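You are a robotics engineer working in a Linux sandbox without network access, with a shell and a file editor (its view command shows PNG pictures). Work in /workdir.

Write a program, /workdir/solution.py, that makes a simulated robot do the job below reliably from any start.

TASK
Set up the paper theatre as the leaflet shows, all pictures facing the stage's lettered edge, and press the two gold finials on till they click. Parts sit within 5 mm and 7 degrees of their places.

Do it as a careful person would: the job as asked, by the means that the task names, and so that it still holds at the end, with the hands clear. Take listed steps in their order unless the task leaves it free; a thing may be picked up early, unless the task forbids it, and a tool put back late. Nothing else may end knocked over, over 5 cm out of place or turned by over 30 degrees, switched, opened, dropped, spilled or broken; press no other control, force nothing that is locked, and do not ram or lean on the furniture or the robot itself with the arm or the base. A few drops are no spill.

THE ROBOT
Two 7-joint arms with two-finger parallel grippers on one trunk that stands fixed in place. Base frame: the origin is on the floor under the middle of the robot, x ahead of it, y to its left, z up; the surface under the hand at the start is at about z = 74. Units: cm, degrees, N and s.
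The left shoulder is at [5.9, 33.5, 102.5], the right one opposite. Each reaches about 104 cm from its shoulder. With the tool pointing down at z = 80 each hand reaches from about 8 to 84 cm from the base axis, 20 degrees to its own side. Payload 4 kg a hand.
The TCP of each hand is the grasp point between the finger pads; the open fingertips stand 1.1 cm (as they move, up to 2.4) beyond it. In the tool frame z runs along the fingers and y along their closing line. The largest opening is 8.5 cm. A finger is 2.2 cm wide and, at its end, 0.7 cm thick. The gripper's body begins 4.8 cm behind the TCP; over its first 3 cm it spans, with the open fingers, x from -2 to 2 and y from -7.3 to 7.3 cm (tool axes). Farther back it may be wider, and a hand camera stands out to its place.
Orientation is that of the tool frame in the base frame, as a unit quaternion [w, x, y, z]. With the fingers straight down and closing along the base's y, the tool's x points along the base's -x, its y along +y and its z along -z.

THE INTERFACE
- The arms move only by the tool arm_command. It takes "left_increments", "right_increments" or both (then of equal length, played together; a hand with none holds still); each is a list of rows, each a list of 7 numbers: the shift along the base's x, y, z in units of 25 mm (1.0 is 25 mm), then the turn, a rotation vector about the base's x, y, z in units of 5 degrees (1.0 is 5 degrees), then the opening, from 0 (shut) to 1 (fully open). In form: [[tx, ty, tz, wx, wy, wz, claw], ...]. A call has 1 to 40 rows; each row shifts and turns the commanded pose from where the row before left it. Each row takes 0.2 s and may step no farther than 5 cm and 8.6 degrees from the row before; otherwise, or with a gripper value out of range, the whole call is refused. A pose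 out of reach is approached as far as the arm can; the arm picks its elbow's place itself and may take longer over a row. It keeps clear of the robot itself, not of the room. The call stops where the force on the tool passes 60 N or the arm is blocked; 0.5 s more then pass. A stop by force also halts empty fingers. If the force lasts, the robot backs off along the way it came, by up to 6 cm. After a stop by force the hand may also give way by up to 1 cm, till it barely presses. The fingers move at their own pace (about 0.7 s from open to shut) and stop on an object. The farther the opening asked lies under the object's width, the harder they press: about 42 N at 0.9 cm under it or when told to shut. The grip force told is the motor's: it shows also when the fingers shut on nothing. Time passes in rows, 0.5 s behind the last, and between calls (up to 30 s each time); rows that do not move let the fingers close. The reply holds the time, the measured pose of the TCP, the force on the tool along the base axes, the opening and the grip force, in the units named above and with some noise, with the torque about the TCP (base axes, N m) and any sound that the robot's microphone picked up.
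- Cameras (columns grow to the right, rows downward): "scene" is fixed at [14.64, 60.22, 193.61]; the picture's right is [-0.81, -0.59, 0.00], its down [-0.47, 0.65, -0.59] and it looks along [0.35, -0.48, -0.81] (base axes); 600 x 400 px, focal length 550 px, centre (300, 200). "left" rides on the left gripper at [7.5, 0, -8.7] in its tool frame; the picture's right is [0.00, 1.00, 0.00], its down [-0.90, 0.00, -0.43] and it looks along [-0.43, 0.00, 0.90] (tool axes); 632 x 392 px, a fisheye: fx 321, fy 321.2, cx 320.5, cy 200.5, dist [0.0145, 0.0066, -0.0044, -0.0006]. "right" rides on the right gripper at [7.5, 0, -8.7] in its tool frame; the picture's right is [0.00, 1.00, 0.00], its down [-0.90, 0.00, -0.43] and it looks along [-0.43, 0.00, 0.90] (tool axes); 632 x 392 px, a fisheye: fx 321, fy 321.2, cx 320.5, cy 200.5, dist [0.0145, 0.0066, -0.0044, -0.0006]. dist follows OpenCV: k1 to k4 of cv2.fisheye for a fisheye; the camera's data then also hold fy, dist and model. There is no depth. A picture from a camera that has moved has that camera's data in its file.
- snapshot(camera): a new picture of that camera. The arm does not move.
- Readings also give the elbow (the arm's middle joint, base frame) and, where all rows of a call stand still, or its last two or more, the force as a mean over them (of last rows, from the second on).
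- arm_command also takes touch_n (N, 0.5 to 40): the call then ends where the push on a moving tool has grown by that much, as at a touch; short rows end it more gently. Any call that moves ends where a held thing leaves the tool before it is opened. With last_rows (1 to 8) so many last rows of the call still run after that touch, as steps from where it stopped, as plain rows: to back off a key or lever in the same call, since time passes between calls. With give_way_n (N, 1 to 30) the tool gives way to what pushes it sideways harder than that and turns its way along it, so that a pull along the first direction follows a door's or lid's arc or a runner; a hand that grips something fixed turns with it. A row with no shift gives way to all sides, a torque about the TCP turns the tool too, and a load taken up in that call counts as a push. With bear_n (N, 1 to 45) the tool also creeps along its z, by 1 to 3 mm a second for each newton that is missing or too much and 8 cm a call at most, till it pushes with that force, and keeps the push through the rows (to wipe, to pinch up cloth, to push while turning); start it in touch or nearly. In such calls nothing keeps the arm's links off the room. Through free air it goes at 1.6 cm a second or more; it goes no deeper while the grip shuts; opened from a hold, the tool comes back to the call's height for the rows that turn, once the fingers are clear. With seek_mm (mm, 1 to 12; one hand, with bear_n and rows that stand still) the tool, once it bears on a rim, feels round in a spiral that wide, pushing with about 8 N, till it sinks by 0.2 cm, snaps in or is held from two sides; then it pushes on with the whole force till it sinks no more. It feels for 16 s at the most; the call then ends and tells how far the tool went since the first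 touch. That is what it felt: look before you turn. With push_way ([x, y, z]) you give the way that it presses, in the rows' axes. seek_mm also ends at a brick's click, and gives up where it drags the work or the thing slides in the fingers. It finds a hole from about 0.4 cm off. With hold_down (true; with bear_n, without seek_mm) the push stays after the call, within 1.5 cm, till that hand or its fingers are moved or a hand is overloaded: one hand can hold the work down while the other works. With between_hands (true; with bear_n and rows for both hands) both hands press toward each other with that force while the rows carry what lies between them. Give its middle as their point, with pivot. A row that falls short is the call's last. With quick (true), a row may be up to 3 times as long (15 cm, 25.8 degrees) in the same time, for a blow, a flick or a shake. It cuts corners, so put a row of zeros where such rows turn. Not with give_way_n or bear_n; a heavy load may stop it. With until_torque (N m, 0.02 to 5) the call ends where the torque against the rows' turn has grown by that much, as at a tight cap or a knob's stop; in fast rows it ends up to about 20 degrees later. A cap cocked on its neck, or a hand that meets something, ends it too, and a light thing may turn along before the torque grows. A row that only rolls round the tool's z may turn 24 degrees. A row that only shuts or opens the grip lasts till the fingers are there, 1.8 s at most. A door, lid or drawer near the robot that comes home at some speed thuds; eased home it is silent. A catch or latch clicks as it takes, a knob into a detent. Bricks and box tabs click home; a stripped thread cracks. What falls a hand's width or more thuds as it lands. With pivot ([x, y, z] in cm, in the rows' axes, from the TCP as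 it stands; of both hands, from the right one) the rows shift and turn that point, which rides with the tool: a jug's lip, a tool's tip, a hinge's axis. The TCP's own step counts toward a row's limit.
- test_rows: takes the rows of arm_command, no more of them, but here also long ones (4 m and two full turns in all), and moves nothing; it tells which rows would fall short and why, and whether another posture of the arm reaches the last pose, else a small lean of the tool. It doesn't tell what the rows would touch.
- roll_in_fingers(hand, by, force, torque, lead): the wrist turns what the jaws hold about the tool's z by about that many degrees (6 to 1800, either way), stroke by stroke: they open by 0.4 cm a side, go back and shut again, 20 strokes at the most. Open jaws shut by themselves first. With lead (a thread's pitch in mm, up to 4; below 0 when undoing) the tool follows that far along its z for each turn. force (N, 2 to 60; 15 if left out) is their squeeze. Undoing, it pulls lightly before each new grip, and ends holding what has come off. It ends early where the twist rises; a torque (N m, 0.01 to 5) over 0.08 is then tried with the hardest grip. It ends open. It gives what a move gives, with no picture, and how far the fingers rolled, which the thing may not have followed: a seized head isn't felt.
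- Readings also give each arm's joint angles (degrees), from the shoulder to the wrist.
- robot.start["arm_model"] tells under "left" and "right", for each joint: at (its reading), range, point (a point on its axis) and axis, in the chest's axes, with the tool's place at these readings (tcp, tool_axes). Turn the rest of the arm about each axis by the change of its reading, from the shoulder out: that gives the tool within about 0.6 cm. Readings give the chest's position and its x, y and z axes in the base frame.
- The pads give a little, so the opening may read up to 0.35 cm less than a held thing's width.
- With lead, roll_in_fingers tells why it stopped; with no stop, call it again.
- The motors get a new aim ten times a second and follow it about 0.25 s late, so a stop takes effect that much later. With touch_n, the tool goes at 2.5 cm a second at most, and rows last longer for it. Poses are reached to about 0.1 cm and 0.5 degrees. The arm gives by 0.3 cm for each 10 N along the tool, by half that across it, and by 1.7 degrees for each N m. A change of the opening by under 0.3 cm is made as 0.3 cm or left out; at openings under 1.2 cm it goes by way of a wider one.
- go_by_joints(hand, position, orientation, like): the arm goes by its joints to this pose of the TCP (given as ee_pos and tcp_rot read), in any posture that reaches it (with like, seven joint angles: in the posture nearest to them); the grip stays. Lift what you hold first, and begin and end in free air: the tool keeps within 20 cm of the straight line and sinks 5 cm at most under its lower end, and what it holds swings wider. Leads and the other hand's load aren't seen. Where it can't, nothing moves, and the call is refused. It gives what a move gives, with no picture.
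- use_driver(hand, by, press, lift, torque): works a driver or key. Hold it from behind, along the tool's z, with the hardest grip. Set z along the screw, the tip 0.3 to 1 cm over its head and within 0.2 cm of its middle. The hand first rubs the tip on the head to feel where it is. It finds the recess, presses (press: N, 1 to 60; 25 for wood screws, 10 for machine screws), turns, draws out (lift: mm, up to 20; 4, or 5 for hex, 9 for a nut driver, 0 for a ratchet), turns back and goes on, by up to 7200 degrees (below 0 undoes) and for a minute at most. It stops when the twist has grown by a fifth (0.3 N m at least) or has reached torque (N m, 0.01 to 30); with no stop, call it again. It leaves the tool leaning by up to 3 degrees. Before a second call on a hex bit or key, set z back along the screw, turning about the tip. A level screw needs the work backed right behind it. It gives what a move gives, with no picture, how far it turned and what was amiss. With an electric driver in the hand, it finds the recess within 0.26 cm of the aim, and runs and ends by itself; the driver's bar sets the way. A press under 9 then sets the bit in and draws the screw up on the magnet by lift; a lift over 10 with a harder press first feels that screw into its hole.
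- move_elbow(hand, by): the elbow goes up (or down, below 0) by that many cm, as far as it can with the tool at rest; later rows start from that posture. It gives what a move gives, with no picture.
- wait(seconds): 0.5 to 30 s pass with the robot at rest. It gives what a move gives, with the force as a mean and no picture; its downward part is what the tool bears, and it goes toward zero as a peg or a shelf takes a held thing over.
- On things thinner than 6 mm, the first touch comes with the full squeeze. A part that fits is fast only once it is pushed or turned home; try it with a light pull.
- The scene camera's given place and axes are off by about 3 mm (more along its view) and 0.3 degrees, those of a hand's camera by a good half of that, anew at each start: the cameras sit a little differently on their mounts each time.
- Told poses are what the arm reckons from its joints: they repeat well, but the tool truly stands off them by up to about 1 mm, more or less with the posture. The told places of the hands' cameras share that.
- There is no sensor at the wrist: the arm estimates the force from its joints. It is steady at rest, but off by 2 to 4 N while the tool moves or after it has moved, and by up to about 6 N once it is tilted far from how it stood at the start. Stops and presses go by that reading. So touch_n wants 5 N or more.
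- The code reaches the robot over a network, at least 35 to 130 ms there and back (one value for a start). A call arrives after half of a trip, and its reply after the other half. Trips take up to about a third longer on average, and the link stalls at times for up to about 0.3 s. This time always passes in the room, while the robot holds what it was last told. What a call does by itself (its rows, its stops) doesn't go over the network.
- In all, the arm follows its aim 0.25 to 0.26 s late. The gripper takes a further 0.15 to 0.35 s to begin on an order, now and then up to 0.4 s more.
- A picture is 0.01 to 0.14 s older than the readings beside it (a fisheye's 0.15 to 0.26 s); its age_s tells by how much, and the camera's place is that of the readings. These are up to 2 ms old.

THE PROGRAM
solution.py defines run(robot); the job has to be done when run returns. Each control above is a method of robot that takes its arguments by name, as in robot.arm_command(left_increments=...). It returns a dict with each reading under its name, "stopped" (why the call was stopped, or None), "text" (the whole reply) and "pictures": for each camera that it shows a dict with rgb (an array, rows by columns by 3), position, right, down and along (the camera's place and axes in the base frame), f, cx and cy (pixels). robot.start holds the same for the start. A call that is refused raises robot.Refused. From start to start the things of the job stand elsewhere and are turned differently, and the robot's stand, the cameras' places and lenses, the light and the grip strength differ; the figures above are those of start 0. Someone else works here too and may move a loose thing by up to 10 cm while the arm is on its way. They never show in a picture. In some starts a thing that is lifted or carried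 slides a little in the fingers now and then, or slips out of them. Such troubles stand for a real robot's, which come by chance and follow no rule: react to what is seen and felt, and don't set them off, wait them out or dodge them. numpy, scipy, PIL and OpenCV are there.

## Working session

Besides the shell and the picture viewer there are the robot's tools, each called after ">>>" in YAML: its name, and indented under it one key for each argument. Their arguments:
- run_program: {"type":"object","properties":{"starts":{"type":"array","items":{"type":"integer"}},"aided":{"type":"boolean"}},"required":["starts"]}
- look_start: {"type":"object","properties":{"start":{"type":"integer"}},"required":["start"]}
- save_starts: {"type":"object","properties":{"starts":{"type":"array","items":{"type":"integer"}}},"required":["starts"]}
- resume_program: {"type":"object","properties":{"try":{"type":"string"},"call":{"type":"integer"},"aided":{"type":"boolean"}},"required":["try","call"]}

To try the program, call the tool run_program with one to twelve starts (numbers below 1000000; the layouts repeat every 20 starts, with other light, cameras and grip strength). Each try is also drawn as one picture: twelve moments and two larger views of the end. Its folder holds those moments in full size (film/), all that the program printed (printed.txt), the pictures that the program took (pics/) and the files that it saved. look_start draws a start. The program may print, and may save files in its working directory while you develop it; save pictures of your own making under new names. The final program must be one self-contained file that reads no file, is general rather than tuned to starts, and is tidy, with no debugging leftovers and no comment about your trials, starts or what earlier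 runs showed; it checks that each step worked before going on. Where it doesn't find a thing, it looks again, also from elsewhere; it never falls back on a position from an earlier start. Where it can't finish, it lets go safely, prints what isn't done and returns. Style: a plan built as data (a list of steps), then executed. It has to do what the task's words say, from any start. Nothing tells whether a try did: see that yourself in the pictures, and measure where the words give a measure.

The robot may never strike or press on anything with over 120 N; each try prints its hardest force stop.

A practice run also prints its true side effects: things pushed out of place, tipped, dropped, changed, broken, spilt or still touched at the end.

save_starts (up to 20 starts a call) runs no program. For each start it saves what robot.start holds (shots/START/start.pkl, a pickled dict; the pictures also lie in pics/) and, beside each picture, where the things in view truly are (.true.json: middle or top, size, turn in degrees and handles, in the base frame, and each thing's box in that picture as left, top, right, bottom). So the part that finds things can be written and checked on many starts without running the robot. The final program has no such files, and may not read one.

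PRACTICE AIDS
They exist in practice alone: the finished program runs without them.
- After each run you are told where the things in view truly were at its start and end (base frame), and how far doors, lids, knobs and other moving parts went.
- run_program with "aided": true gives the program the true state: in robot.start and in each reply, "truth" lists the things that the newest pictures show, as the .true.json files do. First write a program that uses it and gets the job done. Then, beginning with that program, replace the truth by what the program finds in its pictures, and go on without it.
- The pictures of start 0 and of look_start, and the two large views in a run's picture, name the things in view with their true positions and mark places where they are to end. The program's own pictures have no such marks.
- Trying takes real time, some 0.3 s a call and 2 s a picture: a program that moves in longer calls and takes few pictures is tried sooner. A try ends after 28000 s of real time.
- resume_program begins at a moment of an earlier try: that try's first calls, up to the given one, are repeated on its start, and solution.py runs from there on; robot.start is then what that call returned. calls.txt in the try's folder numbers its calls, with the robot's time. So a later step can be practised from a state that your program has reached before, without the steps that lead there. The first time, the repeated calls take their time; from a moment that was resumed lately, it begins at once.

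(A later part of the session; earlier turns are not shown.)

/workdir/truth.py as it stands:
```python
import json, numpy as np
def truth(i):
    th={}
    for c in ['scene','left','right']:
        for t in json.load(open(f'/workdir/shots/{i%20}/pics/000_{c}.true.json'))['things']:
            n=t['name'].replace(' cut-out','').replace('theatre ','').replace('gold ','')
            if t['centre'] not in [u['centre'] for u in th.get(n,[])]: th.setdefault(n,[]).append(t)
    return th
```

```bash
cd /workdir && cat src/f_looking.py src/g_skills.py src/h_plan.py
```

```text
# ---------------------------------------------------------------- looking

# From where a thing is best seen: the direction from it to the eye, and how far off.
Sight = namedtuple("Sight", "bearing elevation distance")
WORK_AREA = (36, 92, -56, 60)
SURVEYS = ({"left": (52, 17, 104, 0, 5, 0), "right": (52, -19, 104, 0, 5, 0)},
           {"left": (46, 36, 106, -15, 10, 0), "right": (48, -6, 106, 0, 10, 0)},
           {"left": (48, 6, 106, 0, 10, 0), "right": (46, -36, 106, 15, 10, 0)})


def front_of(pose):
    """The bearing toward which a part's picture faces."""
    return yaw_of(pose) - 90


def outlooks(rig, arm, thing, pose, sight, near):
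    """Tool poses from which the hand's camera would see a thing well: the best, and likest to near, first."""
    screens = rig.scene.screens(thing) + rig.other(arm).bulk(thing)
    own, near, target = Gripper.at(arm.opening).boxes, aim_of(near), apply(pose, thing.focus)

    @cache
    def seen_from(swerve, rise, farther):
        facing = turn(2, sight.bearing + swerve) @ turn(1, -min(sight.elevation + rise, 88))
        eye = target + (sight.distance + farther) * facing[:3, 0]
        points = apply(pose, thing.edges(apply(inverse(pose), eye)).points)
        some = points[::len(points) // 40 + 1]
        return eye, some[~screens.hide(eye, some)], len(points) / max(len(some), 1), len(points)

    def cost(option):
        swerve, rise, farther, spin, tilt = option
        return abs(swerve) / 300 + abs(rise) / 200 + farther / 80 + abs(spin) / 600 + abs(tilt - 0.5 * near[4]) / 500

    waiting, whole = [], max(seen_from(0, 0, 0)[3], 1)
    options = product((0, -20, 20, -40, 40), (0, 12, -12, 24), (0, 5, 11),
                      (0, -30, 30, -60, 60, -90, 90, -135, 135, 180), (0, 20, -20, 40, -40))
    for index, option in enumerate(sorted(options, key=cost)):
        while waiting and waiting[0][0] <= cost(option):
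            yield heappop(waiting)[2]
        eye, points, weight, _ = seen_from(*option[:3])
        tool = tool_pose((0, 0, 0, near[3] + option[3], option[4], 0))
        tool[:3, 3] = eye - (tool @ arm.camera)[:3, 3]
        if len(points) and arm.chain.spare(tool) > 1.5:
            camera = Camera(arm.lens, tool @ arm.camera, own.moved(tool))
            share = min(1.0, weight * (camera.sees(points) & camera.frames(camera.project(points), 25)).sum() / whole)
            if share > 0.3:
                heappush(waiting, (cost(option) + 0.7 * (1 - share), index, tool))
    while waiting:
        yield heappop(waiting)[2]


def look_at(rig, arm, thing, sight, near=None, pose=None):
    """Takes the hand to where it sees the thing, and gives its view."""
    obstacles = rig.obstacles(arm)
    tools = outlooks(rig, arm, thing, thing.pose if pose is None else pose, sight, arm.tool if near is None else near)
    for tool in islice((tool for tool in tools if obstacles.clearance(tool, arm.opening) > 1.0), 25):
        route = rig.route(arm, tool)
        if route is not None:
            rig.follow(arm, route[0])
            return rig.snapshot(arm)
    raise Trouble(f"the {arm.hand} hand can't get a view of the {thing.name}")


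def dressed(scene, slab):
    """The edges of a slab together with those of the parts on it, as a function of the eye."""
    riders = scene.riders(slab)

    def edges(eye):
        sets = []
        for thing, local in [(slab, np.eye(4))] + [(part, part.local) for part in riders]:
            own = thing.edges(apply(inverse(local), eye)).moved(local)
            others = sum((part.boxes.moved(part.local) for part in riders if part is not thing),
                         Boxes() if thing is slab else slab.boxes.moved(shift(z=-0.2)))
            sets.append(own.only(~others.hide(eye, own.points)))
        return Edges.joined(sets)

    return edges


def around(pose, shifts, turns):
    return np.array([pose @ placed(x, y, 0, yaw) for yaw, x, y in product(turns, shifts, shifts)])


def find_slabs(scene, views):
    """Searches the whole table for the stage and the boards, which it tells apart by what stands on them."""
    found = {}
    for kind in ([scene.stage], scene.boards):
        rim, rated = partial(slab_edges, kind[0].size, kind[0].to_table), []
        for pose in sweep_level(views, rim(50 * UP), kind[0].top, WORK_AREA, range(0, 180, 3)):
            near = around(pose, np.arange(-2.4, 2.5, 0.4), range(-4, 5, 2))
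            fit = fit_pose(rim, near[match_poses(rim, near, views, 0.4).argmax()], views, (1, 1, 0, 0, 0, 3), (0.6, 0.3))
            for slab, flip in product(kind if fit.count > 25 else (), (0, 180)):
                whole = fit_pose(dressed(scene, slab), fit.pose @ turn(2, flip), views, (0.5, 0.5, 0, 0, 0, 1), (0.3, 0.15))
                stayed = slab.pose is not None and gap(whole.pose, slab.pose)[0] < 15 and gap(whole.pose, slab.pose)[1] < 60
                if whole.share > 0.25:
                    rated.append((whole.share * whole.count * (3 if stayed else 1), slab, whole.pose))
        for _, slab, pose in sorted(rated, key=lambda entry: -entry[0]):
            if slab not in found and all(gap(pose, other)[0] > 20 for other in found.values()):
                found[slab] = pose
    return found


def find_room(scene, views):
    """Finds the leaflet, and the right wall by the end of the green table top."""
    poses = [placed(x, y, TABLE_Z, yaw) for x, y, yaw
             in product(np.arange(75, 97, 1.5), np.arange(-21, 22, 1.5), range(-105, -74, 3))]
    scores = match_poses(scene.leaflet.edges, poses, views, 1.0, most=60)
    fit = fit_pose(scene.leaflet.edges, poses[scores.argmax()], views, (2, 2, 0, 0, 0, 4), (1.2, 0.6, 0.3))
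    if scores.max() > 0.35 and fit.share > 0.3:
        scene.leaflet.put(fit.pose)
    end = Edges.line((40, 0, 0), (95, 0, 0), (0, -1, 0), (0, 1, 0.3), 0.0, spacing=1.0)
    poses = [shift(0, y, TABLE_Z) for y in np.arange(-74, -50, 0.5)]
    scores = match_poses(lambda eye: end, poses, views, 1.2, scene.screens())
    if scores.max() > 0.4:
        scene.wall = poses[scores.argmax()][1, 3] + 0.5


def survey(rig):
    """Looks over the table from above, from further places as long as something is missing."""
    views, arms = [], [arm for arm in rig.arms.values() if arm.load is None]
    for arm in rig.arms.values():
        if arm not in arms:
            rig.rest(arm)
    for aims in SURVEYS:
        for arm in sorted(arms, key=lambda arm: -abs(aims[arm.hand][1])):
            rig.go(arm, *(shift(z=rise) @ tool_pose(aims[arm.hand]) for rise in (0, 5)))
            rig.set_opening(arm, 8.5)
        views += [rig.snapshot(arm) for arm in arms]
        found = find_slabs(rig.scene, views)
        if len(found) == len(rig.scene.slabs):
            for slab, pose in found.items():
                slab.put(pose)
            find_room(rig.scene, views + [rig.view(rig.robot.snapshot(camera="scene")["pictures"]["scene"])])
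            return
    raise Trouble("the stage and the two boards aren't all to be seen")


def calibrate(rig, hand):
    """Learns how the hand's camera sits on its mount, by seeing the stage from four sides."""
    arm, stage, side = rig.arms[hand], rig.scene.stage, 1 if hand == "left" else -1
    rig.rest(rig.other(arm))
    rig.set_opening(arm, 8.5)
    views = []
    for quarter, (x, y) in enumerate(((-8, 7), (0, -2), (-5, 7), (0, -2))):
        aims = [(*stage.pose[:3, 3] + (x, side * y, height), side * 90 * quarter, 0, 0) for height in (13, 18, 24)]
        rig.go(arm, *(arm.chain.drawn_in(tool_pose(aim), 2.0) for aim in aims))
        views.append(rig.snapshot(arm))
    edges = dressed(rig.scene, stage)
    fits = [fit_pose(edges, stage.pose @ turn(2, flip), views, (1, 1, 0, 0, 0, 3), (0.6, 0.3)) for flip in (0, 180)]
    mount, fit = fit_mount(edges, max(fits, key=lambda fit: fit.count).pose, views, arm.mount)
    if fit.share < 0.45:
        raise Trouble("the stage isn't where it was seen")
    arm.mount = mount
    stage.put(fit.pose)


def track(rig, slab, view, *held):
    """Takes the slab's pose anew from a close view."""
    screens = rig.scene.screens(slab, *rig.scene.riders(slab)) + sum(held, Boxes())
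    fit = fit_pose(dressed(rig.scene, slab), slab.pose, [view], (0.5, 0.5, 0, 0, 0, 1), (0.5, 0.25, 0.1), screens)
    if fit.share < 0.3 or fit.count < 20:
        raise Trouble(f"the {slab.name} isn't where it was seen")
    slab.put(fit.pose)


def measure(rig, part, views, guess, leeway):
    """The part's pose near a guess, or None if it isn't seen there."""
    fit = fit_pose(part.edges, guess, views, leeway, (0.5, 0.25, 0.1), rig.scene.screens(part))
    return fit.pose if fit.share > 0.35 and fit.count > 15 else None


# ---------------------------------------------------------------- taking and setting parts

PLAY = 1.2                      # how much wider than a part the fingers stand around it
LIFT = 2.0                      # how far a part is drawn straight up out of its board
STANDING = (0.2, 0.1, 0.03, 2.0, 0.3, 0.3)      # how far a part may stand off its slot in each freedom

Place = namedtuple("Place", "local depth")      # a part's pose on the stage, and how deep it goes in there
Hold = namedtuple("Hold", "take grip opening")


def rated_poses(arm, obstacles, part, pose, grip, rise, most_cost):
    """The tool poses for one grip on the variants of a part's pose: (merit, tool pose), the best first."""
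    found, yaw = [], aim_of(arm.tool)[3]
    for variant, cost in part.variants:
        tool = pose @ variant @ grip
        spare = arm.chain.spare(raised(tool, rise))
        if cost > most_cost or spare < LEAST_SPARE + 0.1 or cost and any(merit > 3 - cost for merit, _ in found):
            continue
        room = obstacles.clearance(tool, part.thickness + PLAY)
        if room > TIGHT + 0.05:
            swing = abs(wrap(aim_of(tool)[3] - yaw))
            found.append((1.5 * min(room, 1.2) + 0.3 * min(spare, 4) - cost - swing / 300, tool))
    return sorted(found, key=lambda entry: -entry[0])


def choose_hold(rig, arm, part, place):
    """The best way to take a part so that the same grip also sets it in its place."""
    around, others = rig.obstacles(arm), rig.obstacles(arm, part)
    goal, options = rig.scene.stage.pose @ place.local, []
    for grip, merit in part.grips:
        takes = rated_poses(arm, others, part, part.pose, grip, LIFT, 7)[:3]
        puts = rated_poses(arm, others, part, goal, grip, place.depth + 1, 2)[:3] if takes else []
        options += [(merit + take[0] + put[0], take[1], put[1], grip) for take, put in product(takes, puts)]
    options.sort(key=lambda option: -option[0])
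    for end_room, most in ((22, 12), (8, 50)):
        for _, take, put, grip in options[:most]:
            opening = part.thickness + PLAY + 0.4 * abs(aim_of(inverse(part.pose) @ take)[5])
            there = plan_route(arm.chain, around, arm.tool, arm.joints, take, opening, None, end_room)
            if there and plan_route(arm.chain, others, raised(take, LIFT), there[1], raised(put, place.depth + 1),
                                    part.thickness, apply(inverse(grip), part.points), end_room):
                return Hold(take, grip, opening)
    raise Trouble(f"the {arm.hand} hand finds no grip for the {part.name}")


def shut_on(rig, arm, part, hold):
    """Brings the fingers around a part, shuts them and notes how it sits in them."""
    rig.set_opening(arm, hold.opening)
    rig.go(arm, hold.take, feel=4.0)
    off = inverse(arm.tool) @ hold.take
    rig.set_opening(arm, 0.0)
    if not 0.5 * part.thickness < arm.opening < part.thickness + 0.3:
        rig.set_opening(arm, part.thickness + PLAY)
        raise Trouble(f"the fingers missed the {part.name}")
    arm.load, arm.carried = part, nudge((off[0, 3], 0, off[2, 3], 0, rotvec(off)[1], 0)) @ inverse(hold.grip)
    part.put(None)


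def take(rig, arm, part, place):
    """Looks at a part on its board, grips it and draws it out."""
    board = part.base
    rig.set_opening(arm, part.thickness + PLAY)
    rig.raise_elbow(arm)
    hold = choose_hold(rig, arm, part, place)
    beside = front_of(part.pose) if isinstance(part, CutOut) else aim_of(hold.take)[3] + 90
    view = look_at(rig, arm, part, Sight(beside, 52, 19), hold.take)
    track(rig, board, view)
    pose = measure(rig, part, [view], part.pose, STANDING)
    if pose is None:
        raise Trouble(f"the {part.name} isn't to be seen on its board")
    part.put(pose, board)
    shut_on(rig, arm, part, choose_hold(rig, arm, part, place))
    rig.slide(arm, LIFT * UP, 0.7)


def bring_over(rig, arm, place):
    """Carries the load to just over its place, looks at the stage there and gives the tool's pose at the place."""
    stage, part, grip = rig.scene.stage, arm.load, inverse(arm.carried)
    puts = rated_poses(arm, rig.obstacles(arm), part, stage.pose @ place.local, grip, place.depth + 1, 2)
    over = rig.go(arm, *(raised(put, place.depth + 1) for _, put in puts[:6]))
    put = inverse(stage.pose) @ raised(over, -place.depth - 1)
    track(rig, stage, rig.snapshot(arm), part.boxes.moved(arm.tool @ arm.carried))
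    return stage.pose @ put


def lower_into(rig, arm, put, depth):
    """Lowers the load gently, then firmly, then feeling for the opening; tells how far short of the bottom it stays."""
    foot = arm.carried[:3, 3]
    offset = apply(put, foot) - apply(arm.tool, foot)
    entry = shift(*arm.tool[:3, 3] + offset - arm.sent[:3, 3]) @ raised(arm.sent, depth + 0.4)
    rig.drive(arm, [raised(entry, 0.4 if offset[2] > -depth - 0.8 else 0), entry])
    rig.slide(arm, -(depth + 0.48) * UP, 0.3, touch_n=8)
    for options in ({}, {"seek_mm": 3.0}):
        if 0.25 < arm.tool[2, 3] - put[2, 3] < depth + 0.25:
            rig.bear_down(arm, 14, **options)
    return arm.tool[2, 3] - put[2, 3]


def inspect_load(rig, arm):
    """Shows the load to the other hand's camera, to learn how it sits in the fingers now."""
    part, other, side = arm.load, rig.other(arm), 1 if arm.hand == "left" else -1
    shows = [placed(x, side * y, z, yaw) @ shift(*-inverse(arm.carried)[:3, 3]) @ inverse(arm.carried)
             for z, (x, y), yaw in product((101, 108), ((36, 10), (42, 16)), 90 - side * np.array((90, 60, 115)))]
    rig.go(arm, *shows)
    rig.set_opening(other, 8.5)
    view = look_at(rig, other, part, Sight(front_of(arm.tool @ arm.carried), 25, 23), pose=arm.tool @ arm.carried)
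    slides = [arm.tool @ nudge((x, 0, z, 0, angle, 0)) @ arm.carried for angle, x, z
              in product(range(-30, 31, 3), np.arange(-1.5, 1.6, 0.3), np.arange(-1.5, 2.6, 0.3))]
    guess = slides[match_poses(part.edges, slides, [view], 0.2).argmax()]
    pose = measure(rig, part, [view], guess, (1, 0.05, 1, 0, 5, 0))
    rig.rest(other)
    if pose is None:
        raise Trouble(f"the {part.name} isn't to be seen in the fingers")
    slide = inverse(arm.tool) @ pose @ inverse(arm.carried)
    arm.carried = nudge((slide[0, 3], 0, slide[2, 3], 0, rotvec(slide)[1], 0)) @ arm.carried
    return gap(slide, np.eye(4))


def let_go(rig, arm, base):
    part = arm.load
    part.put(arm.tool @ arm.carried, base)
    arm.load = None
    rig.set_opening(arm, part.thickness + PLAY)


def insert(rig, arm, place):
    """Sets the load in its place; where it doesn't go in, sees how it sits in the fingers now."""
    for _ in range(3):
        if lower_into(rig, arm, bring_over(rig, arm, place), place.depth) < 0.25:
            return let_go(rig, arm, rig.scene.stage)
        rig.slide(arm, (place.depth + 1) * UP)
        inspect_load(rig, arm)
    raise Trouble(f"the {arm.load.name} won't go into its place")


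def confirm(rig, arm, part, place):
    """Sees that a part stands in its place, looking again from elsewhere before it says no."""
    stage = rig.scene.stage
    for swerve in (0, 35, -35):
        goal = stage.pose @ place.local
        view = look_at(rig, arm, part, Sight(front_of(goal) + swerve, 52, 20))
        pose = measure(rig, part, [view], goal, (0.3, 0.1, 0.3, 2.5, 3, 1))
        if pose is not None and gap(pose, goal)[0] < 0.4 and gap(pose, goal)[1] < 5:
            return part.put(pose, stage)
    raise Trouble(f"the {part.name} doesn't stand in its place")


def set_part(rig, hand, name):
    arm, part, place = rig.arms[hand], rig.scene.parts[name], PLACES[name]
    rig.rest(rig.other(arm))
    if part.base is not rig.scene.stage:
        if arm.load is None:
            if part.pose is None:
                rig.scene.return_to_board(part)
            take(rig, arm, part, place)
        insert(rig, arm, place)
    confirm(rig, arm, part, place)


PLACES = {name: Place(shift(x, y, -TAB), TAB) for name, (x, y) in SLOTS.items()}
PLACES.update({name: Place(shift(side * POST_X, POST_Y, -POST_DEPTH), POST_DEPTH) for name, side in zip(POSTS, (1, -1))})
PLACES["arch"] = Place(shift(0, POST_Y, POST_SHOULDER - POST_DEPTH), POST_HEIGHT - POST_SHOULDER)


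# ---------------------------------------------------------------- the job

PLAN = [
    (survey,),
    (calibrate, "right"),
    (calibrate, "left"),
    (set_part, "left", "cottage"),
    (set_part, "left", "fir tree"),
    (set_part, "right", "apple tree"),
    (set_part, "left", "backdrop"),
    (set_part, "left", "tulip"),
    (set_part, "left", "sunflower"),
    (set_part, "right", "pink flower"),
    (set_part, "left", "toadstool"),
    (set_part, "right", "snail"),
    (set_part, "right", "first post"),
    (set_part, "right", "second post"),
    (set_part, "right", "arch"),
]


def carry_out(rig, action, arguments):
    """Does one step; after trouble it backs off, looks the table over and takes the step up again."""
    for attempt in range(4):
        try:
            if attempt:
                for arm in rig.arms.values():
                    rig.back_off(arm)
                survey(rig)
            action(rig, *arguments)
            return True
        except Trouble as trouble:
            print(trouble)
    return False


def run(robot):
    rig = Rig(robot)
    for action, *arguments in PLAN:
        if not carry_out(rig, action, arguments):
            return
```

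```bash
cd /workdir && cat src/z_debug.py lib.py fake.py ed.py
```

```text
# ================================================================ DEBUG LAYER
import pickle, time, traceback, base64, zlib
np.set_printoptions(precision=2, suppress=True, linewidth=200)
DBG = dict(call=0, t=0.0, snap=0, truth={}, rig=None, step=0)
_logf = open("log.txt", "w")


def log(*a, show=False):
    s = f"[{DBG['call']:3d} {DBG['t']:5.0f}] " + " ".join(str(x) for x in a)
    _logf.write(s + "\n"); _logf.flush()
    if show: print(s)


def state_of(rig):
    sc = rig.scene
    things = [sc.leaflet, *sc.slabs, *sc.parts.values()]
    return dict(wall=sc.wall, step=DBG['step'], call=DBG['call'],
                things={t.name: (t.base and t.base.name, t.local) for t in things},
                arms={h: dict(tool=a.tool, joints=a.joints, opening=a.opening, asked=a.asked, sent=a.sent, mount=a.mount, camera=a.camera,
                              load=a.load and a.load.name, carried=a.carried) for h, a in rig.arms.items()})


def restore(rig, st, readings=True):
    sc = rig.scene
    things = {t.name: t for t in [sc.leaflet, *sc.slabs, *sc.parts.values()]}
    sc.wall = st['wall']
    for n, (b, l) in st['things'].items():
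        things[n].base, things[n].local = things.get(b), l
    for h, d in st['arms'].items():
        for k, v in d.items():
            if readings or k not in ('tool', 'joints', 'opening'):
                setattr(rig.arms[h], k, things.get(v) if k == 'load' else v)


class Spy:
    def __init__(self, robot):
        self.r, self.Refused, self.start = robot, robot.Refused, robot.start
        DBG['first'] = {k: v for k, v in robot.start.items()}
        pickle.dump(DBG['first'], open("first.pkl", "wb"))

    def __getattr__(self, name):
        def call(**kw):
            rep = getattr(self.r, name)(**kw)
            DBG['call'] += 1
            DBG['t'] = rep.get('time', DBG['t'])
            for t in rep.get('truth', []) if isinstance(rep.get('truth'), list) else (rep.get('truth') or {}).get('things', []):
                DBG['truth'].setdefault(t['name'], {})[DBG['call']] = DBG['truth'].get(t['name'], {}).get(DBG['call'], []) + [t]
            if name == 'snapshot':
                DBG['snap'] += 1
                pic = rep['pictures'][kw['camera']]
                pickle.dump(dict(picture=pic, camera=kw['camera'], state=state_of(DBG['rig']), truth=rep.get('truth')), open(f"s{DBG['call']:04d}.pkl", "wb"))
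                log('snapshot', kw['camera'])
            else:
                h = kw.get('hand') or ('left' if 'left_increments' in kw else 'right')
                opts = {k: v for k, v in kw.items() if 'increments' not in k}
                extra = {k: v for k, v in rep.items() if not k.startswith(('left', 'right', 'chest')) and k not in ('time', 'stopped', 'text', 'pictures', 'truth')}
                log(name[:4], h[0], len(kw.get(h + '_increments', [])), opts or '', aim_of(pose_of(rep[h + '_ee_pos'], rep[h + '_tcp_rot'])),
                    'F', np.array(rep[h + '_wrist_force']).round(1), 'M', np.array(rep[h + '_moment']), 'op', rep[h + '_opening'], rep[h + '_grasp_force'], extra or '',
                    ('STOP ' + rep['stopped']) if rep['stopped'] else '')
                if (extra or rep['stopped'] or 'seek_mm' in opts) and DBG.get('texts', 0) < 40:
                    DBG['texts'] = DBG.get('texts', 0) + 1
                    log('TEXT', repr(rep['text'][:400]))
            return rep
        return call


def true_of(name):
    key = [k for k in DBG['truth'] if name.split()[-1 if 'post' in name or 'finial' in name else 0] in k]
    if not key: return None
    c = max(DBG['truth'][key[0]])
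    return [(c, t['centre'], t['yaw'], t['tilt']) for t in DBG['truth'][key[0]][c]]


def overlay(tag, view, edges):
    im = cv2.resize(np.ascontiguousarray(view.lens['rgb'][:, :, ::-1]), None, fx=2, fy=2, interpolation=cv2.INTER_CUBIC)
    if len(edges.points):
        for u in view.project(edges.only(view.sees(edges.points)).points):
            cv2.circle(im, (int(2 * u[0] + 1), int(2 * u[1] + 1)), 1, (255, 255, 0), -1)
    cv2.imwrite(f"o{DBG['call']:04d}_{tag}.jpg", im)


_fit_pose = fit_pose
def fit_pose(edges_of, pose, views, leeway, spans=(0.5, 0.25, 0.1), screens=None):
    fit = _fit_pose(edges_of, pose, views, leeway, spans, screens)
    import sys
    who = sys._getframe(1).f_code.co_name
    if who not in ('<genexpr>', 'find_slabs', 'find_room', '<listcomp>', 'calibrate'):
        d = inverse(pose) @ fit.pose
        name = getattr(getattr(edges_of, '__self__', None), 'name', 'slab')
        log('fit', who, name, f"share {fit.share:.2f} n {fit.count}", 'moved', d[:3, 3], rotvec(d), 'spread', fit.spread, 'at', fit.pose[:3, 3], round(yaw_of(fit.pose), 1),
            '' if name == 'slab' else true_of(name) or '')
        overlay(name.replace(' ', '_'), views[-1], edges_of(apply(inverse(fit.pose), views[-1].eye)).moved(fit.pose))
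    return fit


_fit_mount = fit_mount
def fit_mount(*a):
    mount, fit = _fit_mount(*a)
    log('mount', mount, f"share {fit.share:.2f} n {fit.count}", fit.pose[:3, 3], round(yaw_of(fit.pose), 2), true_of('stage') or '')
    return mount, fit


_Trouble_init = Trouble.__init__
def _tinit(self, *a):
    Exception.__init__(self, *a)
    log('TROUBLE', *a)
Trouble.__init__ = _tinit

_Rig_init = Rig.__init__
def _rinit(self, robot):
    _Rig_init(self, robot)
    DBG['rig'] = self
    if RESUME is not None:
        restore(self, RESUME, readings=False)
Rig.__init__ = _rinit
RESUME = None


def traced(index, action):
    def step(rig, *arguments):
        DBG['step'] = index
        pickle.dump(state_of(rig), open(f"step{index:02d}_c{DBG['call']:04d}.pkl", "wb"))
        log('STEP', index, action.__name__, *arguments, f'cpu {time.process_time():.0f}')
        return action(rig, *arguments)
    step.__name__, step.__doc__ = action.__name__, action.__doc__
    return step


_run = run
def run(robot):
    first = 0 if RESUME is None else RESUME['step']
    if RESUME is not None:
        DBG['call'] = RESUME['call']
    PLAN[:] = [(traced(i, step[0]), *step[1:]) for i, step in enumerate(PLAN) if i >= first]
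    try:
        _run(Spy(robot))
    except Exception:
        log(traceback.format_exc(), show=True)
    log('END', f'cpu {time.process_time():.0f}', show=True)
"""Loads the sources for offline tests."""
import sys, glob, pickle, time
sys.path.insert(0,'/workdir')
from truth import truth
for f in sorted(glob.glob('/workdir/src/[a-h]_*.py')): exec(compile(open(f).read(),f,'exec'))
np.set_printoptions(precision=2,suppress=True,linewidth=200)
def load(f): return pickle.load(open(f,'rb'))
def draw(v,edges,im=None,k=2,col=(255,255,0)):
    if im is None: im=cv2.resize(np.ascontiguousarray(v.lens['rgb'][:,:,::-1]),None,fx=k,fy=k,interpolation=cv2.INTER_CUBIC)
    if edges is not None and len(edges.points):
        e=edges.only(v.sees(edges.points))
        for u in v.project(e.points): cv2.circle(im,(int((u[0]+.5)*k),int((u[1]+.5)*k)),1,col,-1)
    return im
def true_scene(scene,i):
    T=truth(i); st=T['stage'][0]; out={scene.stage:placed(*st['centre'][:2],77,st['yaw'])}
    for b,n,o in ((scene.boards[0],'toadstool',(4,-11)),(scene.boards[1],'snail',(-8.5,-8))):
        t=T[n][0]; out[b]=placed(*t['centre'][:2],75.6,t['yaw'])@shift(-o[0],-o[1])
    return out
class Dummy:
    def __init__(s,i): s.start=load(f'/workdir/shots/{i}/start.pkl')
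exec(open('/workdir/src/z_debug.py').read().split("def state_of")[1].split("class Spy")[0].join(["def state_of",""]))
_rigs={}
def snap(run,call):
    """(rig as it was, view, truth) of a saved snapshot"""
    if run not in _rigs:
        class D: start=load(f'/workdir/runs/{run}/first.pkl')
        _rigs[run]=Rig(D)
    rig=_rigs[run]; d=load(f'/workdir/runs/{run}/s{call:04d}.pkl'); restore(rig,d['state'])
    v=rig.view(d['picture'],rig.arms[d['camera']].mount if d['camera']!='scene' else np.zeros(6))
    return rig,v,d['truth']
def calls(run): return sorted(int(f[-8:-4]) for f in glob.glob(f'/workdir/runs/{run}/s[0-9]*.pkl'))
def ortho(v,c,half,s,up=UP,step=.5,g=.7):
    """picture around point c on the plane facing the eye"""
    from cam import grid,gamma
    d=unit(c-v.eye); ex=unit(np.cross(d,up)); ey=np.cross(ex,d)
    u,w=np.meshgrid(np.arange(-half[0],half[0],1/s),np.arange(half[1],-half[1],-1/s))
    px=v.project(c+u[...,None]*ex+w[...,None]*ey).astype(np.float32)
    im=gamma(cv2.remap(np.ascontiguousarray(v.lens['rgb'][:,:,::-1]),px[...,0],px[...,1],cv2.INTER_CUBIC),g)
    return grid(im,(-half[0],half[0]),(-half[1],half[1]),s,step) if step else im
def sheet(ims,cols,f='/workdir/tmp/a.png'):
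    h=max(i.shape[0] for i in ims); w=max(i.shape[1] for i in ims)
    ims=[cv2.copyMakeBorder(i,0,h-i.shape[0],0,w-i.shape[1],0) for i in ims]; ims+=[ims[0]*0]*(-len(ims)%cols)
    cv2.imwrite(f,np.vstack([np.hstack(ims[k:k+cols]) for k in range(0,len(ims),cols)]))
"""Offline planning test: a kinematic robot, truth instead of vision."""
import sys, glob, pickle, time, traceback
sys.path.insert(0,'/workdir')
from truth import truth
for f in sorted(glob.glob('/workdir/src/[a-h]_*.py')): exec(compile(open(f).read(),f,'exec'))
np.set_printoptions(precision=1,suppress=True,linewidth=200)
WALLS={4:-57,11:-57.5,14:-59,17:-60,3:-61,1:-62,13:-61,7:-61}
class Fake:
    class Refused(Exception): pass
    def __init__(s,i):
        s.start=pickle.load(open(f'/workdir/shots/{i}/start.pkl','rb')); s.r={k:v for k,v in s.start.items() if k not in('pictures',)}
        s.ch={h:Chain(s.start['arm_model'][h],pose_from_axes(s.start['chest position'],s.start['chest axes'])) for h in HANDS}
        s.P={h:pose_of(s.r[h+'_ee_pos'],s.r[h+'_tcp_rot']) for h in HANDS}; s.q={h:np.radians(s.r[h+'_joint angles']) for h in HANDS}
        s.t=0; s.thick=0.3; s.snaps=0
    def arm_command(s,**kw):
        for h in HANDS:
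            rows=kw.get(h+'_increments')
            if rows is None: continue
            assert 1<=len(rows)<=40
            for r in rows:
                r=np.array(r); assert norm(r[:3])<=2 and norm(r[3:6])*5<=8.6 and 0<=r[6]<=1
                P=nudge([0,0,0,*r[3:6]*5])@s.P[h]; P[:3,3]=s.P[h][:3,3]+r[:3]*2.5; s.P[h]=P
                q,_=s.ch[h].follow(s.q[h],P)
                if q is None: print('   !! IK fail',h,aim_of(P))
                else: s.q[h]=q
                s.t+=max(.2,norm(r[:3]) if 'touch_n' in kw else 0)
            if abs(rows[-1][6]*8.5-s.r[h+'_opening'])>.5 and len(rows)==1: s.t+=.8
            s.r[h+'_ee_pos']=list(s.P[h][:3,3]); s.r[h+'_tcp_rot']=list(np.roll(Rotation.from_matrix(s.P[h][:3,:3]).as_quat(),1))
            s.r[h+'_joint angles']=list(np.degrees(s.q[h])); s.r[h+'_opening']=max(rows[-1][6]*8.5,s.thick)
        s.t+=.6; return dict(s.r)
    def move_elbow(s,hand,by):
        c=s.ch[hand]; q=s.q[hand]; z0=c.forward(q)[1][3,2]
        for _ in range(200):
            tool,pl,ax=c.forward(q)
            if pl[3,2]>=z0+by: break
            J=np.concatenate([np.cross(ax,(tool[:3,3]-pl)/100),ax],1).T; n=np.linalg.svd(J)[2][-1]
            n=n*np.sign(c.forward(q+n*.01)[1][3,2]-pl[3,2]); q2=c.follow(q+n*.03,s.P[hand])[0]
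            if c.room(q2)<1: break
            q=q2
        s.q[hand]=q; s.r[hand+'_joint angles']=list(np.degrees(q)); s.t+=2; s.elb=getattr(s,'elb',0)+1; return dict(s.r)
    def snapshot(s,camera): s.snaps+=1; return {'pictures':{camera:s.start['pictures'][camera]}}
def true_scene(scene,i):
    T=truth(i); st=T['stage'][0]; out={scene.stage:placed(*st['centre'][:2],77,st['yaw'])}
    for b,n,o in ((scene.boards[0],'toadstool',(4,-11)),(scene.boards[1],'snail',(-8.5,-8))):
        t=T[n][0]; out[b]=placed(*t['centre'][:2],75.6,t['yaw'])@shift(-o[0],-o[1])
    return out
def install(i):
    G=globals()
    G['find_slabs']=lambda scene,views:true_scene(scene,i)
    def fr(scene,views): scene.wall=WALLS.get(i,-63)+.5
    G['find_room']=fr
    G['fit_pose']=lambda e,pose,*a,**k:Fit(pose,1,100,None)
    G['fit_mount']=lambda e,pose,v,m:(m,Fit(pose,1,100,None))
_shut=shut_on
def shut_on(rig,arm,part,hold):
    rig.robot.thick=part.thickness; _shut(rig,arm,part,hold); rig.robot.info=f"take {aim_of(hold.take)} grip z{hold.grip[2,3]:.1f} spare {arm.chain.spare(hold.take):.1f} room {rig.obstacles(arm).clearance(hold.take,part.thickness+PLAY):.2f}"
_let=let_go
def let_go(rig,arm,base):
    rig.robot.info+=f" | put {aim_of(arm.tool)} spare {arm.chain.spare(arm.tool):.1f} room {rig.obstacles(arm).clearance(arm.tool,arm.load.thickness+PLAY):.2f} J {np.degrees(arm.joints).round()}"; rig.robot.thick=.3; _let(rig,arm,base)
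def trial(i,verbose):
    install(i); R=Fake(i); rig=Rig(R); t0=time.time(); bad=[]
    for action,*a in PLAN:
        t=time.time(); R.info=''
        try: action(rig,*a)
        except Trouble as e:
            bad.append(f'{a}: {e}'); print('   TROUBLE',a,e,R.info)
            if len(a)>1:
                rig.arms[a[0]].load=None; p=rig.scene.parts[a[1]]; p.put(rig.scene.stage.pose@PLACES[a[1]].local,rig.scene.stage)
        if verbose: print(f'{R.t:5.0f} cpu {time.time()-t:4.1f}',action.__name__[:4],*a,R.info)
    print(f'start {i}: robot {R.t:.0f} s, cpu {time.time()-t0:.0f} s, snaps {R.snaps} elbows {getattr(R,"elb",0)}',bad,flush=True)
if __name__=='__main__':
    for i in sys.argv[2:]: trial(int(i),sys.argv[1]=='v')
def sub(f,a,b,n=1):
    f='/workdir/src/'+[g for g in __import__('os').listdir('/workdir/src') if g.startswith(f)][0]
    s=open(f).read(); assert s.count(a)>=1,('missing',f,a); assert n==0 or s.count(a)==1,('ambiguous',f,a); open(f,'w').write(s.replace(a,b))
def swap(f,start,end,new):
    """replaces from the text 'start' up to (not including) the text 'end' (None: to the file's end)"""
    f='/workdir/src/'+[g for g in __import__('os').listdir('/workdir/src') if g.startswith(f)][0]
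    s=open(f).read(); assert s.count(start)==1,('start',s.count(start),start); i=s.index(start); j=len(s) if end is None else s.index(end,i+1)
    open(f,'w').write(s[:i]+new+s[j:])
```

```bash
cd /workdir && cat tmp/x2.py && ls runs/008_start7 | head -100 | tr '\n' ' ' && cut -c1-260 runs/008_start7/log.txt | sed -n 40,75p
```

```text
def closeups(rig):
    arm = rig.arms['right']; sc = rig.scene
    rig.rest(rig.other(arm))
    post = sc.parts['first post']
    view = look_at(rig, arm, post, Sight(150, 45, 22)); track(rig, post.base, view)
    post.focus = np.array([0, 0, 17.0])
    post.edges = lambda eye: cylinder_edges(0.5, 14, 19, eye, (0, 0, 0))
    for s in (Sight(150, 8, 12), Sight(100, 10, 12), Sight(150, 45, 11), Sight(150, 80, 11)):
        look_at(rig, arm, post, s); log('post view', s)
    arch = sc.parts['arch']
    arch.focus = np.array([12.5, 0, 1.2]); e0 = arch.edges
    arch.edges = lambda eye: (lambda e: e.only(e.points[:, 0] > 9))(e0(eye))
    for s in (Sight(180, 80, 11), Sight(170, 20, 13), Sight(120, 35, 13)):
        try: look_at(rig, arm, arch, s); log('arch view', s)
        except Trouble: pass
    fins = [t for t in DBG['first']['truth'] if 'finial' in t['name']]
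    for name, t in zip(FINIALS, fins):
        f = sc.parts[name]; f.focus = np.zeros(3); f.put(shift(*t['centre']))
    for name, t in zip(FINIALS, fins):
        f = sc.parts[name]
        for s in (Sight(180, 85, 12), Sight(180, 45, 12), Sight(90, 45, 12), Sight(t['yaw'] + 90, 25, 13), Sight(t['yaw'] - 90, 25, 13), Sight(t['yaw'], 25, 13), Sight(t['yaw'] + 180, 25, 13)):
            try: look_at(rig, arm, f, s); log('finial view', s, t)
            except Trouble: pass

PLAN[2:] = [(closeups,)]
calls.txt film film.png first.pkl log.txt o0016_slab.jpg pics printed.txt s0003.pkl s0004.pkl s0005.pkl s0008.pkl s0010.pkl s0012.pkl s0014.pkl s0016.pkl s0018.pkl s0020.pkl s0022.pkl s0024.pkl s0026.pkl s0028.pkl s0030.pkl s0032.pkl s0034.pkl s0036.pkl s0038.pkl s0040.pkl s0042.pkl s0044.pkl s0046.pkl s0049.pkl s0051.pkl s0054.pkl solution.py step00_c0000.pkl step01_c0005.pkl step02_c0014.pkl [ 29    42] arm_ r 6  [ 54.91 -29.35  78.84  29.55   0.08  -0.14] F [-0.1 -1.  -0.3] M [-0.12  0.12  0.29] op 8.51 0.1  
[ 30    42] snapshot right
[ 30    42] arch view Sight(bearing=120, elevation=35, distance=13)
[ 31    47] arm_ r 21  [ 73.05 -39.13  83.43  89.51  -0.24  -0.08] F [ 1.9  0.8 -1.8] M [-0.25  0.38  0.07] op 8.51 0.2  
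[ 32    47] snapshot right
[ 32    47] finial view Sight(bearing=180, elevation=85, distance=12) {'name': 'gold finial', 'centre': [74.4, -46.6, 75.2], 'size': [2.2, 2.2, 2.6], 'yaw': -117.0, 'tilt': 128, 'foot_top_z': [73.2, 77.1]}
[ 33    52] arm_ r 16  [ 75.83 -41.11  81.86  29.32  40.    -0.07] F [ 1.9  1.  -0.9] M [-0.14  0.36  0.07] op 8.51 0.1  
[ 34    52] snapshot right
[ 34    52] finial view Sight(bearing=180, elevation=45, distance=12) {'name': 'gold finial', 'centre': [74.4, -46.6, 75.2], 'size': [2.2, 2.2, 2.6], 'yaw': -117.0, 'tilt': 128, 'foot_top_z': [73.2, 77.1]}
[ 35    56] arm_ r 17  [ 80.18 -41.84  79.65  -0.81  20.04   0.03] F [ 1.4  1.6 -1.1] M [-0.28  0.34  0.09] op 8.51 0.1  
[ 36    56] snapshot right
[ 36    56] finial view Sight(bearing=90, elevation=45, distance=12) {'name': 'gold finial', 'centre': [74.4, -46.6, 75.2], 'size': [2.2, 2.2, 2.6], 'yaw': -117.0, 'tilt': 128, 'foot_top_z': [73.2, 77.1]}
[ 36    56] TROUBLE the right hand can't get a view of the first finial
[ 37    60] arm_ r 11  [ 74.27 -49.49  78.88  -0.66  40.13  -0.13] F [ 1.7 -0.3 -0.1] M [-0.17  0.38  0.12] op 8.51 0.1  
[ 38    60] snapshot right
[ 38    60] finial view Sight(bearing=-207.0, elevation=25, distance=13) {'name': 'gold finial', 'centre': [74.4, -46.6, 75.2], 'size': [2.2, 2.2, 2.6], 'yaw': -117.0, 'tilt': 128, 'foot_top_z': [73.2, 77.1]}
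[ 39    62] arm_ r 4  [ 74.86 -51.39  78.81  -0.66  40.13  -0.13] F [ 1.9  0.8 -0.9] M [-0.28  0.38  0.13] op 8.51 0.1  
[ 40    62] snapshot right
[ 40    62] finial view Sight(bearing=-117.0, elevation=25, distance=13) {'name': 'gold finial', 'centre': [74.4, -46.6, 75.2], 'size': [2.2, 2.2, 2.6], 'yaw': -117.0, 'tilt': 128, 'foot_top_z': [73.2, 77.1]}
[ 40    62] TROUBLE the right hand can't get a view of the first finial
[ 41    69] arm_ r 23  [ 58.3  -22.78  79.86  29.18   0.11  -0.03] F [ 1.9  0.7 -1.5] M [-0.15  0.37  0.25] op 8.51 0.1  
[ 42    69] snapshot right
[ 42    69] finial view Sight(bearing=180, elevation=85, distance=12) {'name': 'gold finial', 'centre': [52.8, -26.4, 76.6], 'size': [2.2, 2.2, 2.6], 'yaw': 129.0, 'tilt': 95, 'foot_top_z': [75.3, 78.0]}
[ 43    72] arm_ r 7  [ 54.31 -20.92  83.29  29.44  40.13  -0.14] F [2.  0.1 1.4] M [-0.2   0.38  0.42] op 8.51 0.0  
[ 44    72] snapshot right
[ 44    72] finial view Sight(bearing=180, elevation=45, distance=12) {'name': 'gold finial', 'centre': [52.8, -26.4, 76.6], 'size': [2.2, 2.2, 2.6], 'yaw': 129.0, 'tilt': 95, 'foot_top_z': [75.3, 78.0]}
[ 45    76] arm_ r 11  [ 59.9  -18.57  79.47  -0.7   20.04   0.01] F [1.5 2.1 0.1] M [-0.43  0.29  0.06] op 8.51 0.1  
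[ 46    76] snapshot right
[ 46    76] finial view Sight(bearing=90, elevation=45, distance=12) {'name': 'gold finial', 'centre': [52.8, -26.4, 76.6], 'size': [2.2, 2.2, 2.6], 'yaw': 129.0, 'tilt': 95, 'foot_top_z': [75.3, 78.0]}
[ 47    82] arm_ r 11  [ 53.86 -28.28  80.96  29.8   40.27  -1.58] F [ 3.1  0.6 -0.2] M [-0.17  0.56  0.38] op 8.51 0.0 {'the right upper arm leant on something, up to 70 N': '', 'hardest press of base, trunk or arm so far': '69 N', 'stops so far': 1, 'stopped
[ 47    82] TEXT 'time: 82.4\nleft_ee_pos: [39.97, 40.04, 104.95]\nleft_tcp_rot: [-0.001, -0.5, 0.866, 0.0]\nleft_wrist_force: [0.0, 0.2, 0.9]\nleft_mean force: [-0.29, 0.25, 1.32]\nleft_moment: [-0.04, -0.22, -0.02]\nleft_opening: 8.51\nleft_grasp_force: 0.1\
[ 47    82] TROUBLE stopped in row 11 (right hand): the arm was blocked (upper arm on something outside); the commanded pose is now the measured one
[ 48    88] arm_ r 23  [  55.66  -27.28   80.16 -105.12   39.9    -0.22] F [-0.3  1.6 -1.1] M [-0.44  0.05  0.22] op 8.51 0.1 {'hardest press of base, trunk or arm so far': '69 N', 'stops so far': 1} 
[ 48    88] TEXT 'time: 88.1\nleft_ee_pos: [39.98, 40.03, 104.95]\nleft_tcp_rot: [-0.001, -0.5, 0.866, 0.0]\nleft_wrist_force: [-1.8, -0.3, 0.0]\nleft_mean force: [-1.79, -0.28, 0.1]\nleft_moment: [-0.05, -0.24, -0.01]\nleft_opening: 8.51\nleft_grasp_force: 0.
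[ 49    88] snapshot right
[ 49    88] finial view Sight(bearing=39.0, elevation=25, distance=13) {'name': 'gold finial', 'centre': [52.8, -26.4, 76.6], 'size': [2.2, 2.2, 2.6], 'yaw': 129.0, 'tilt': 95, 'foot_top_z': [75.3, 78.0]}
```

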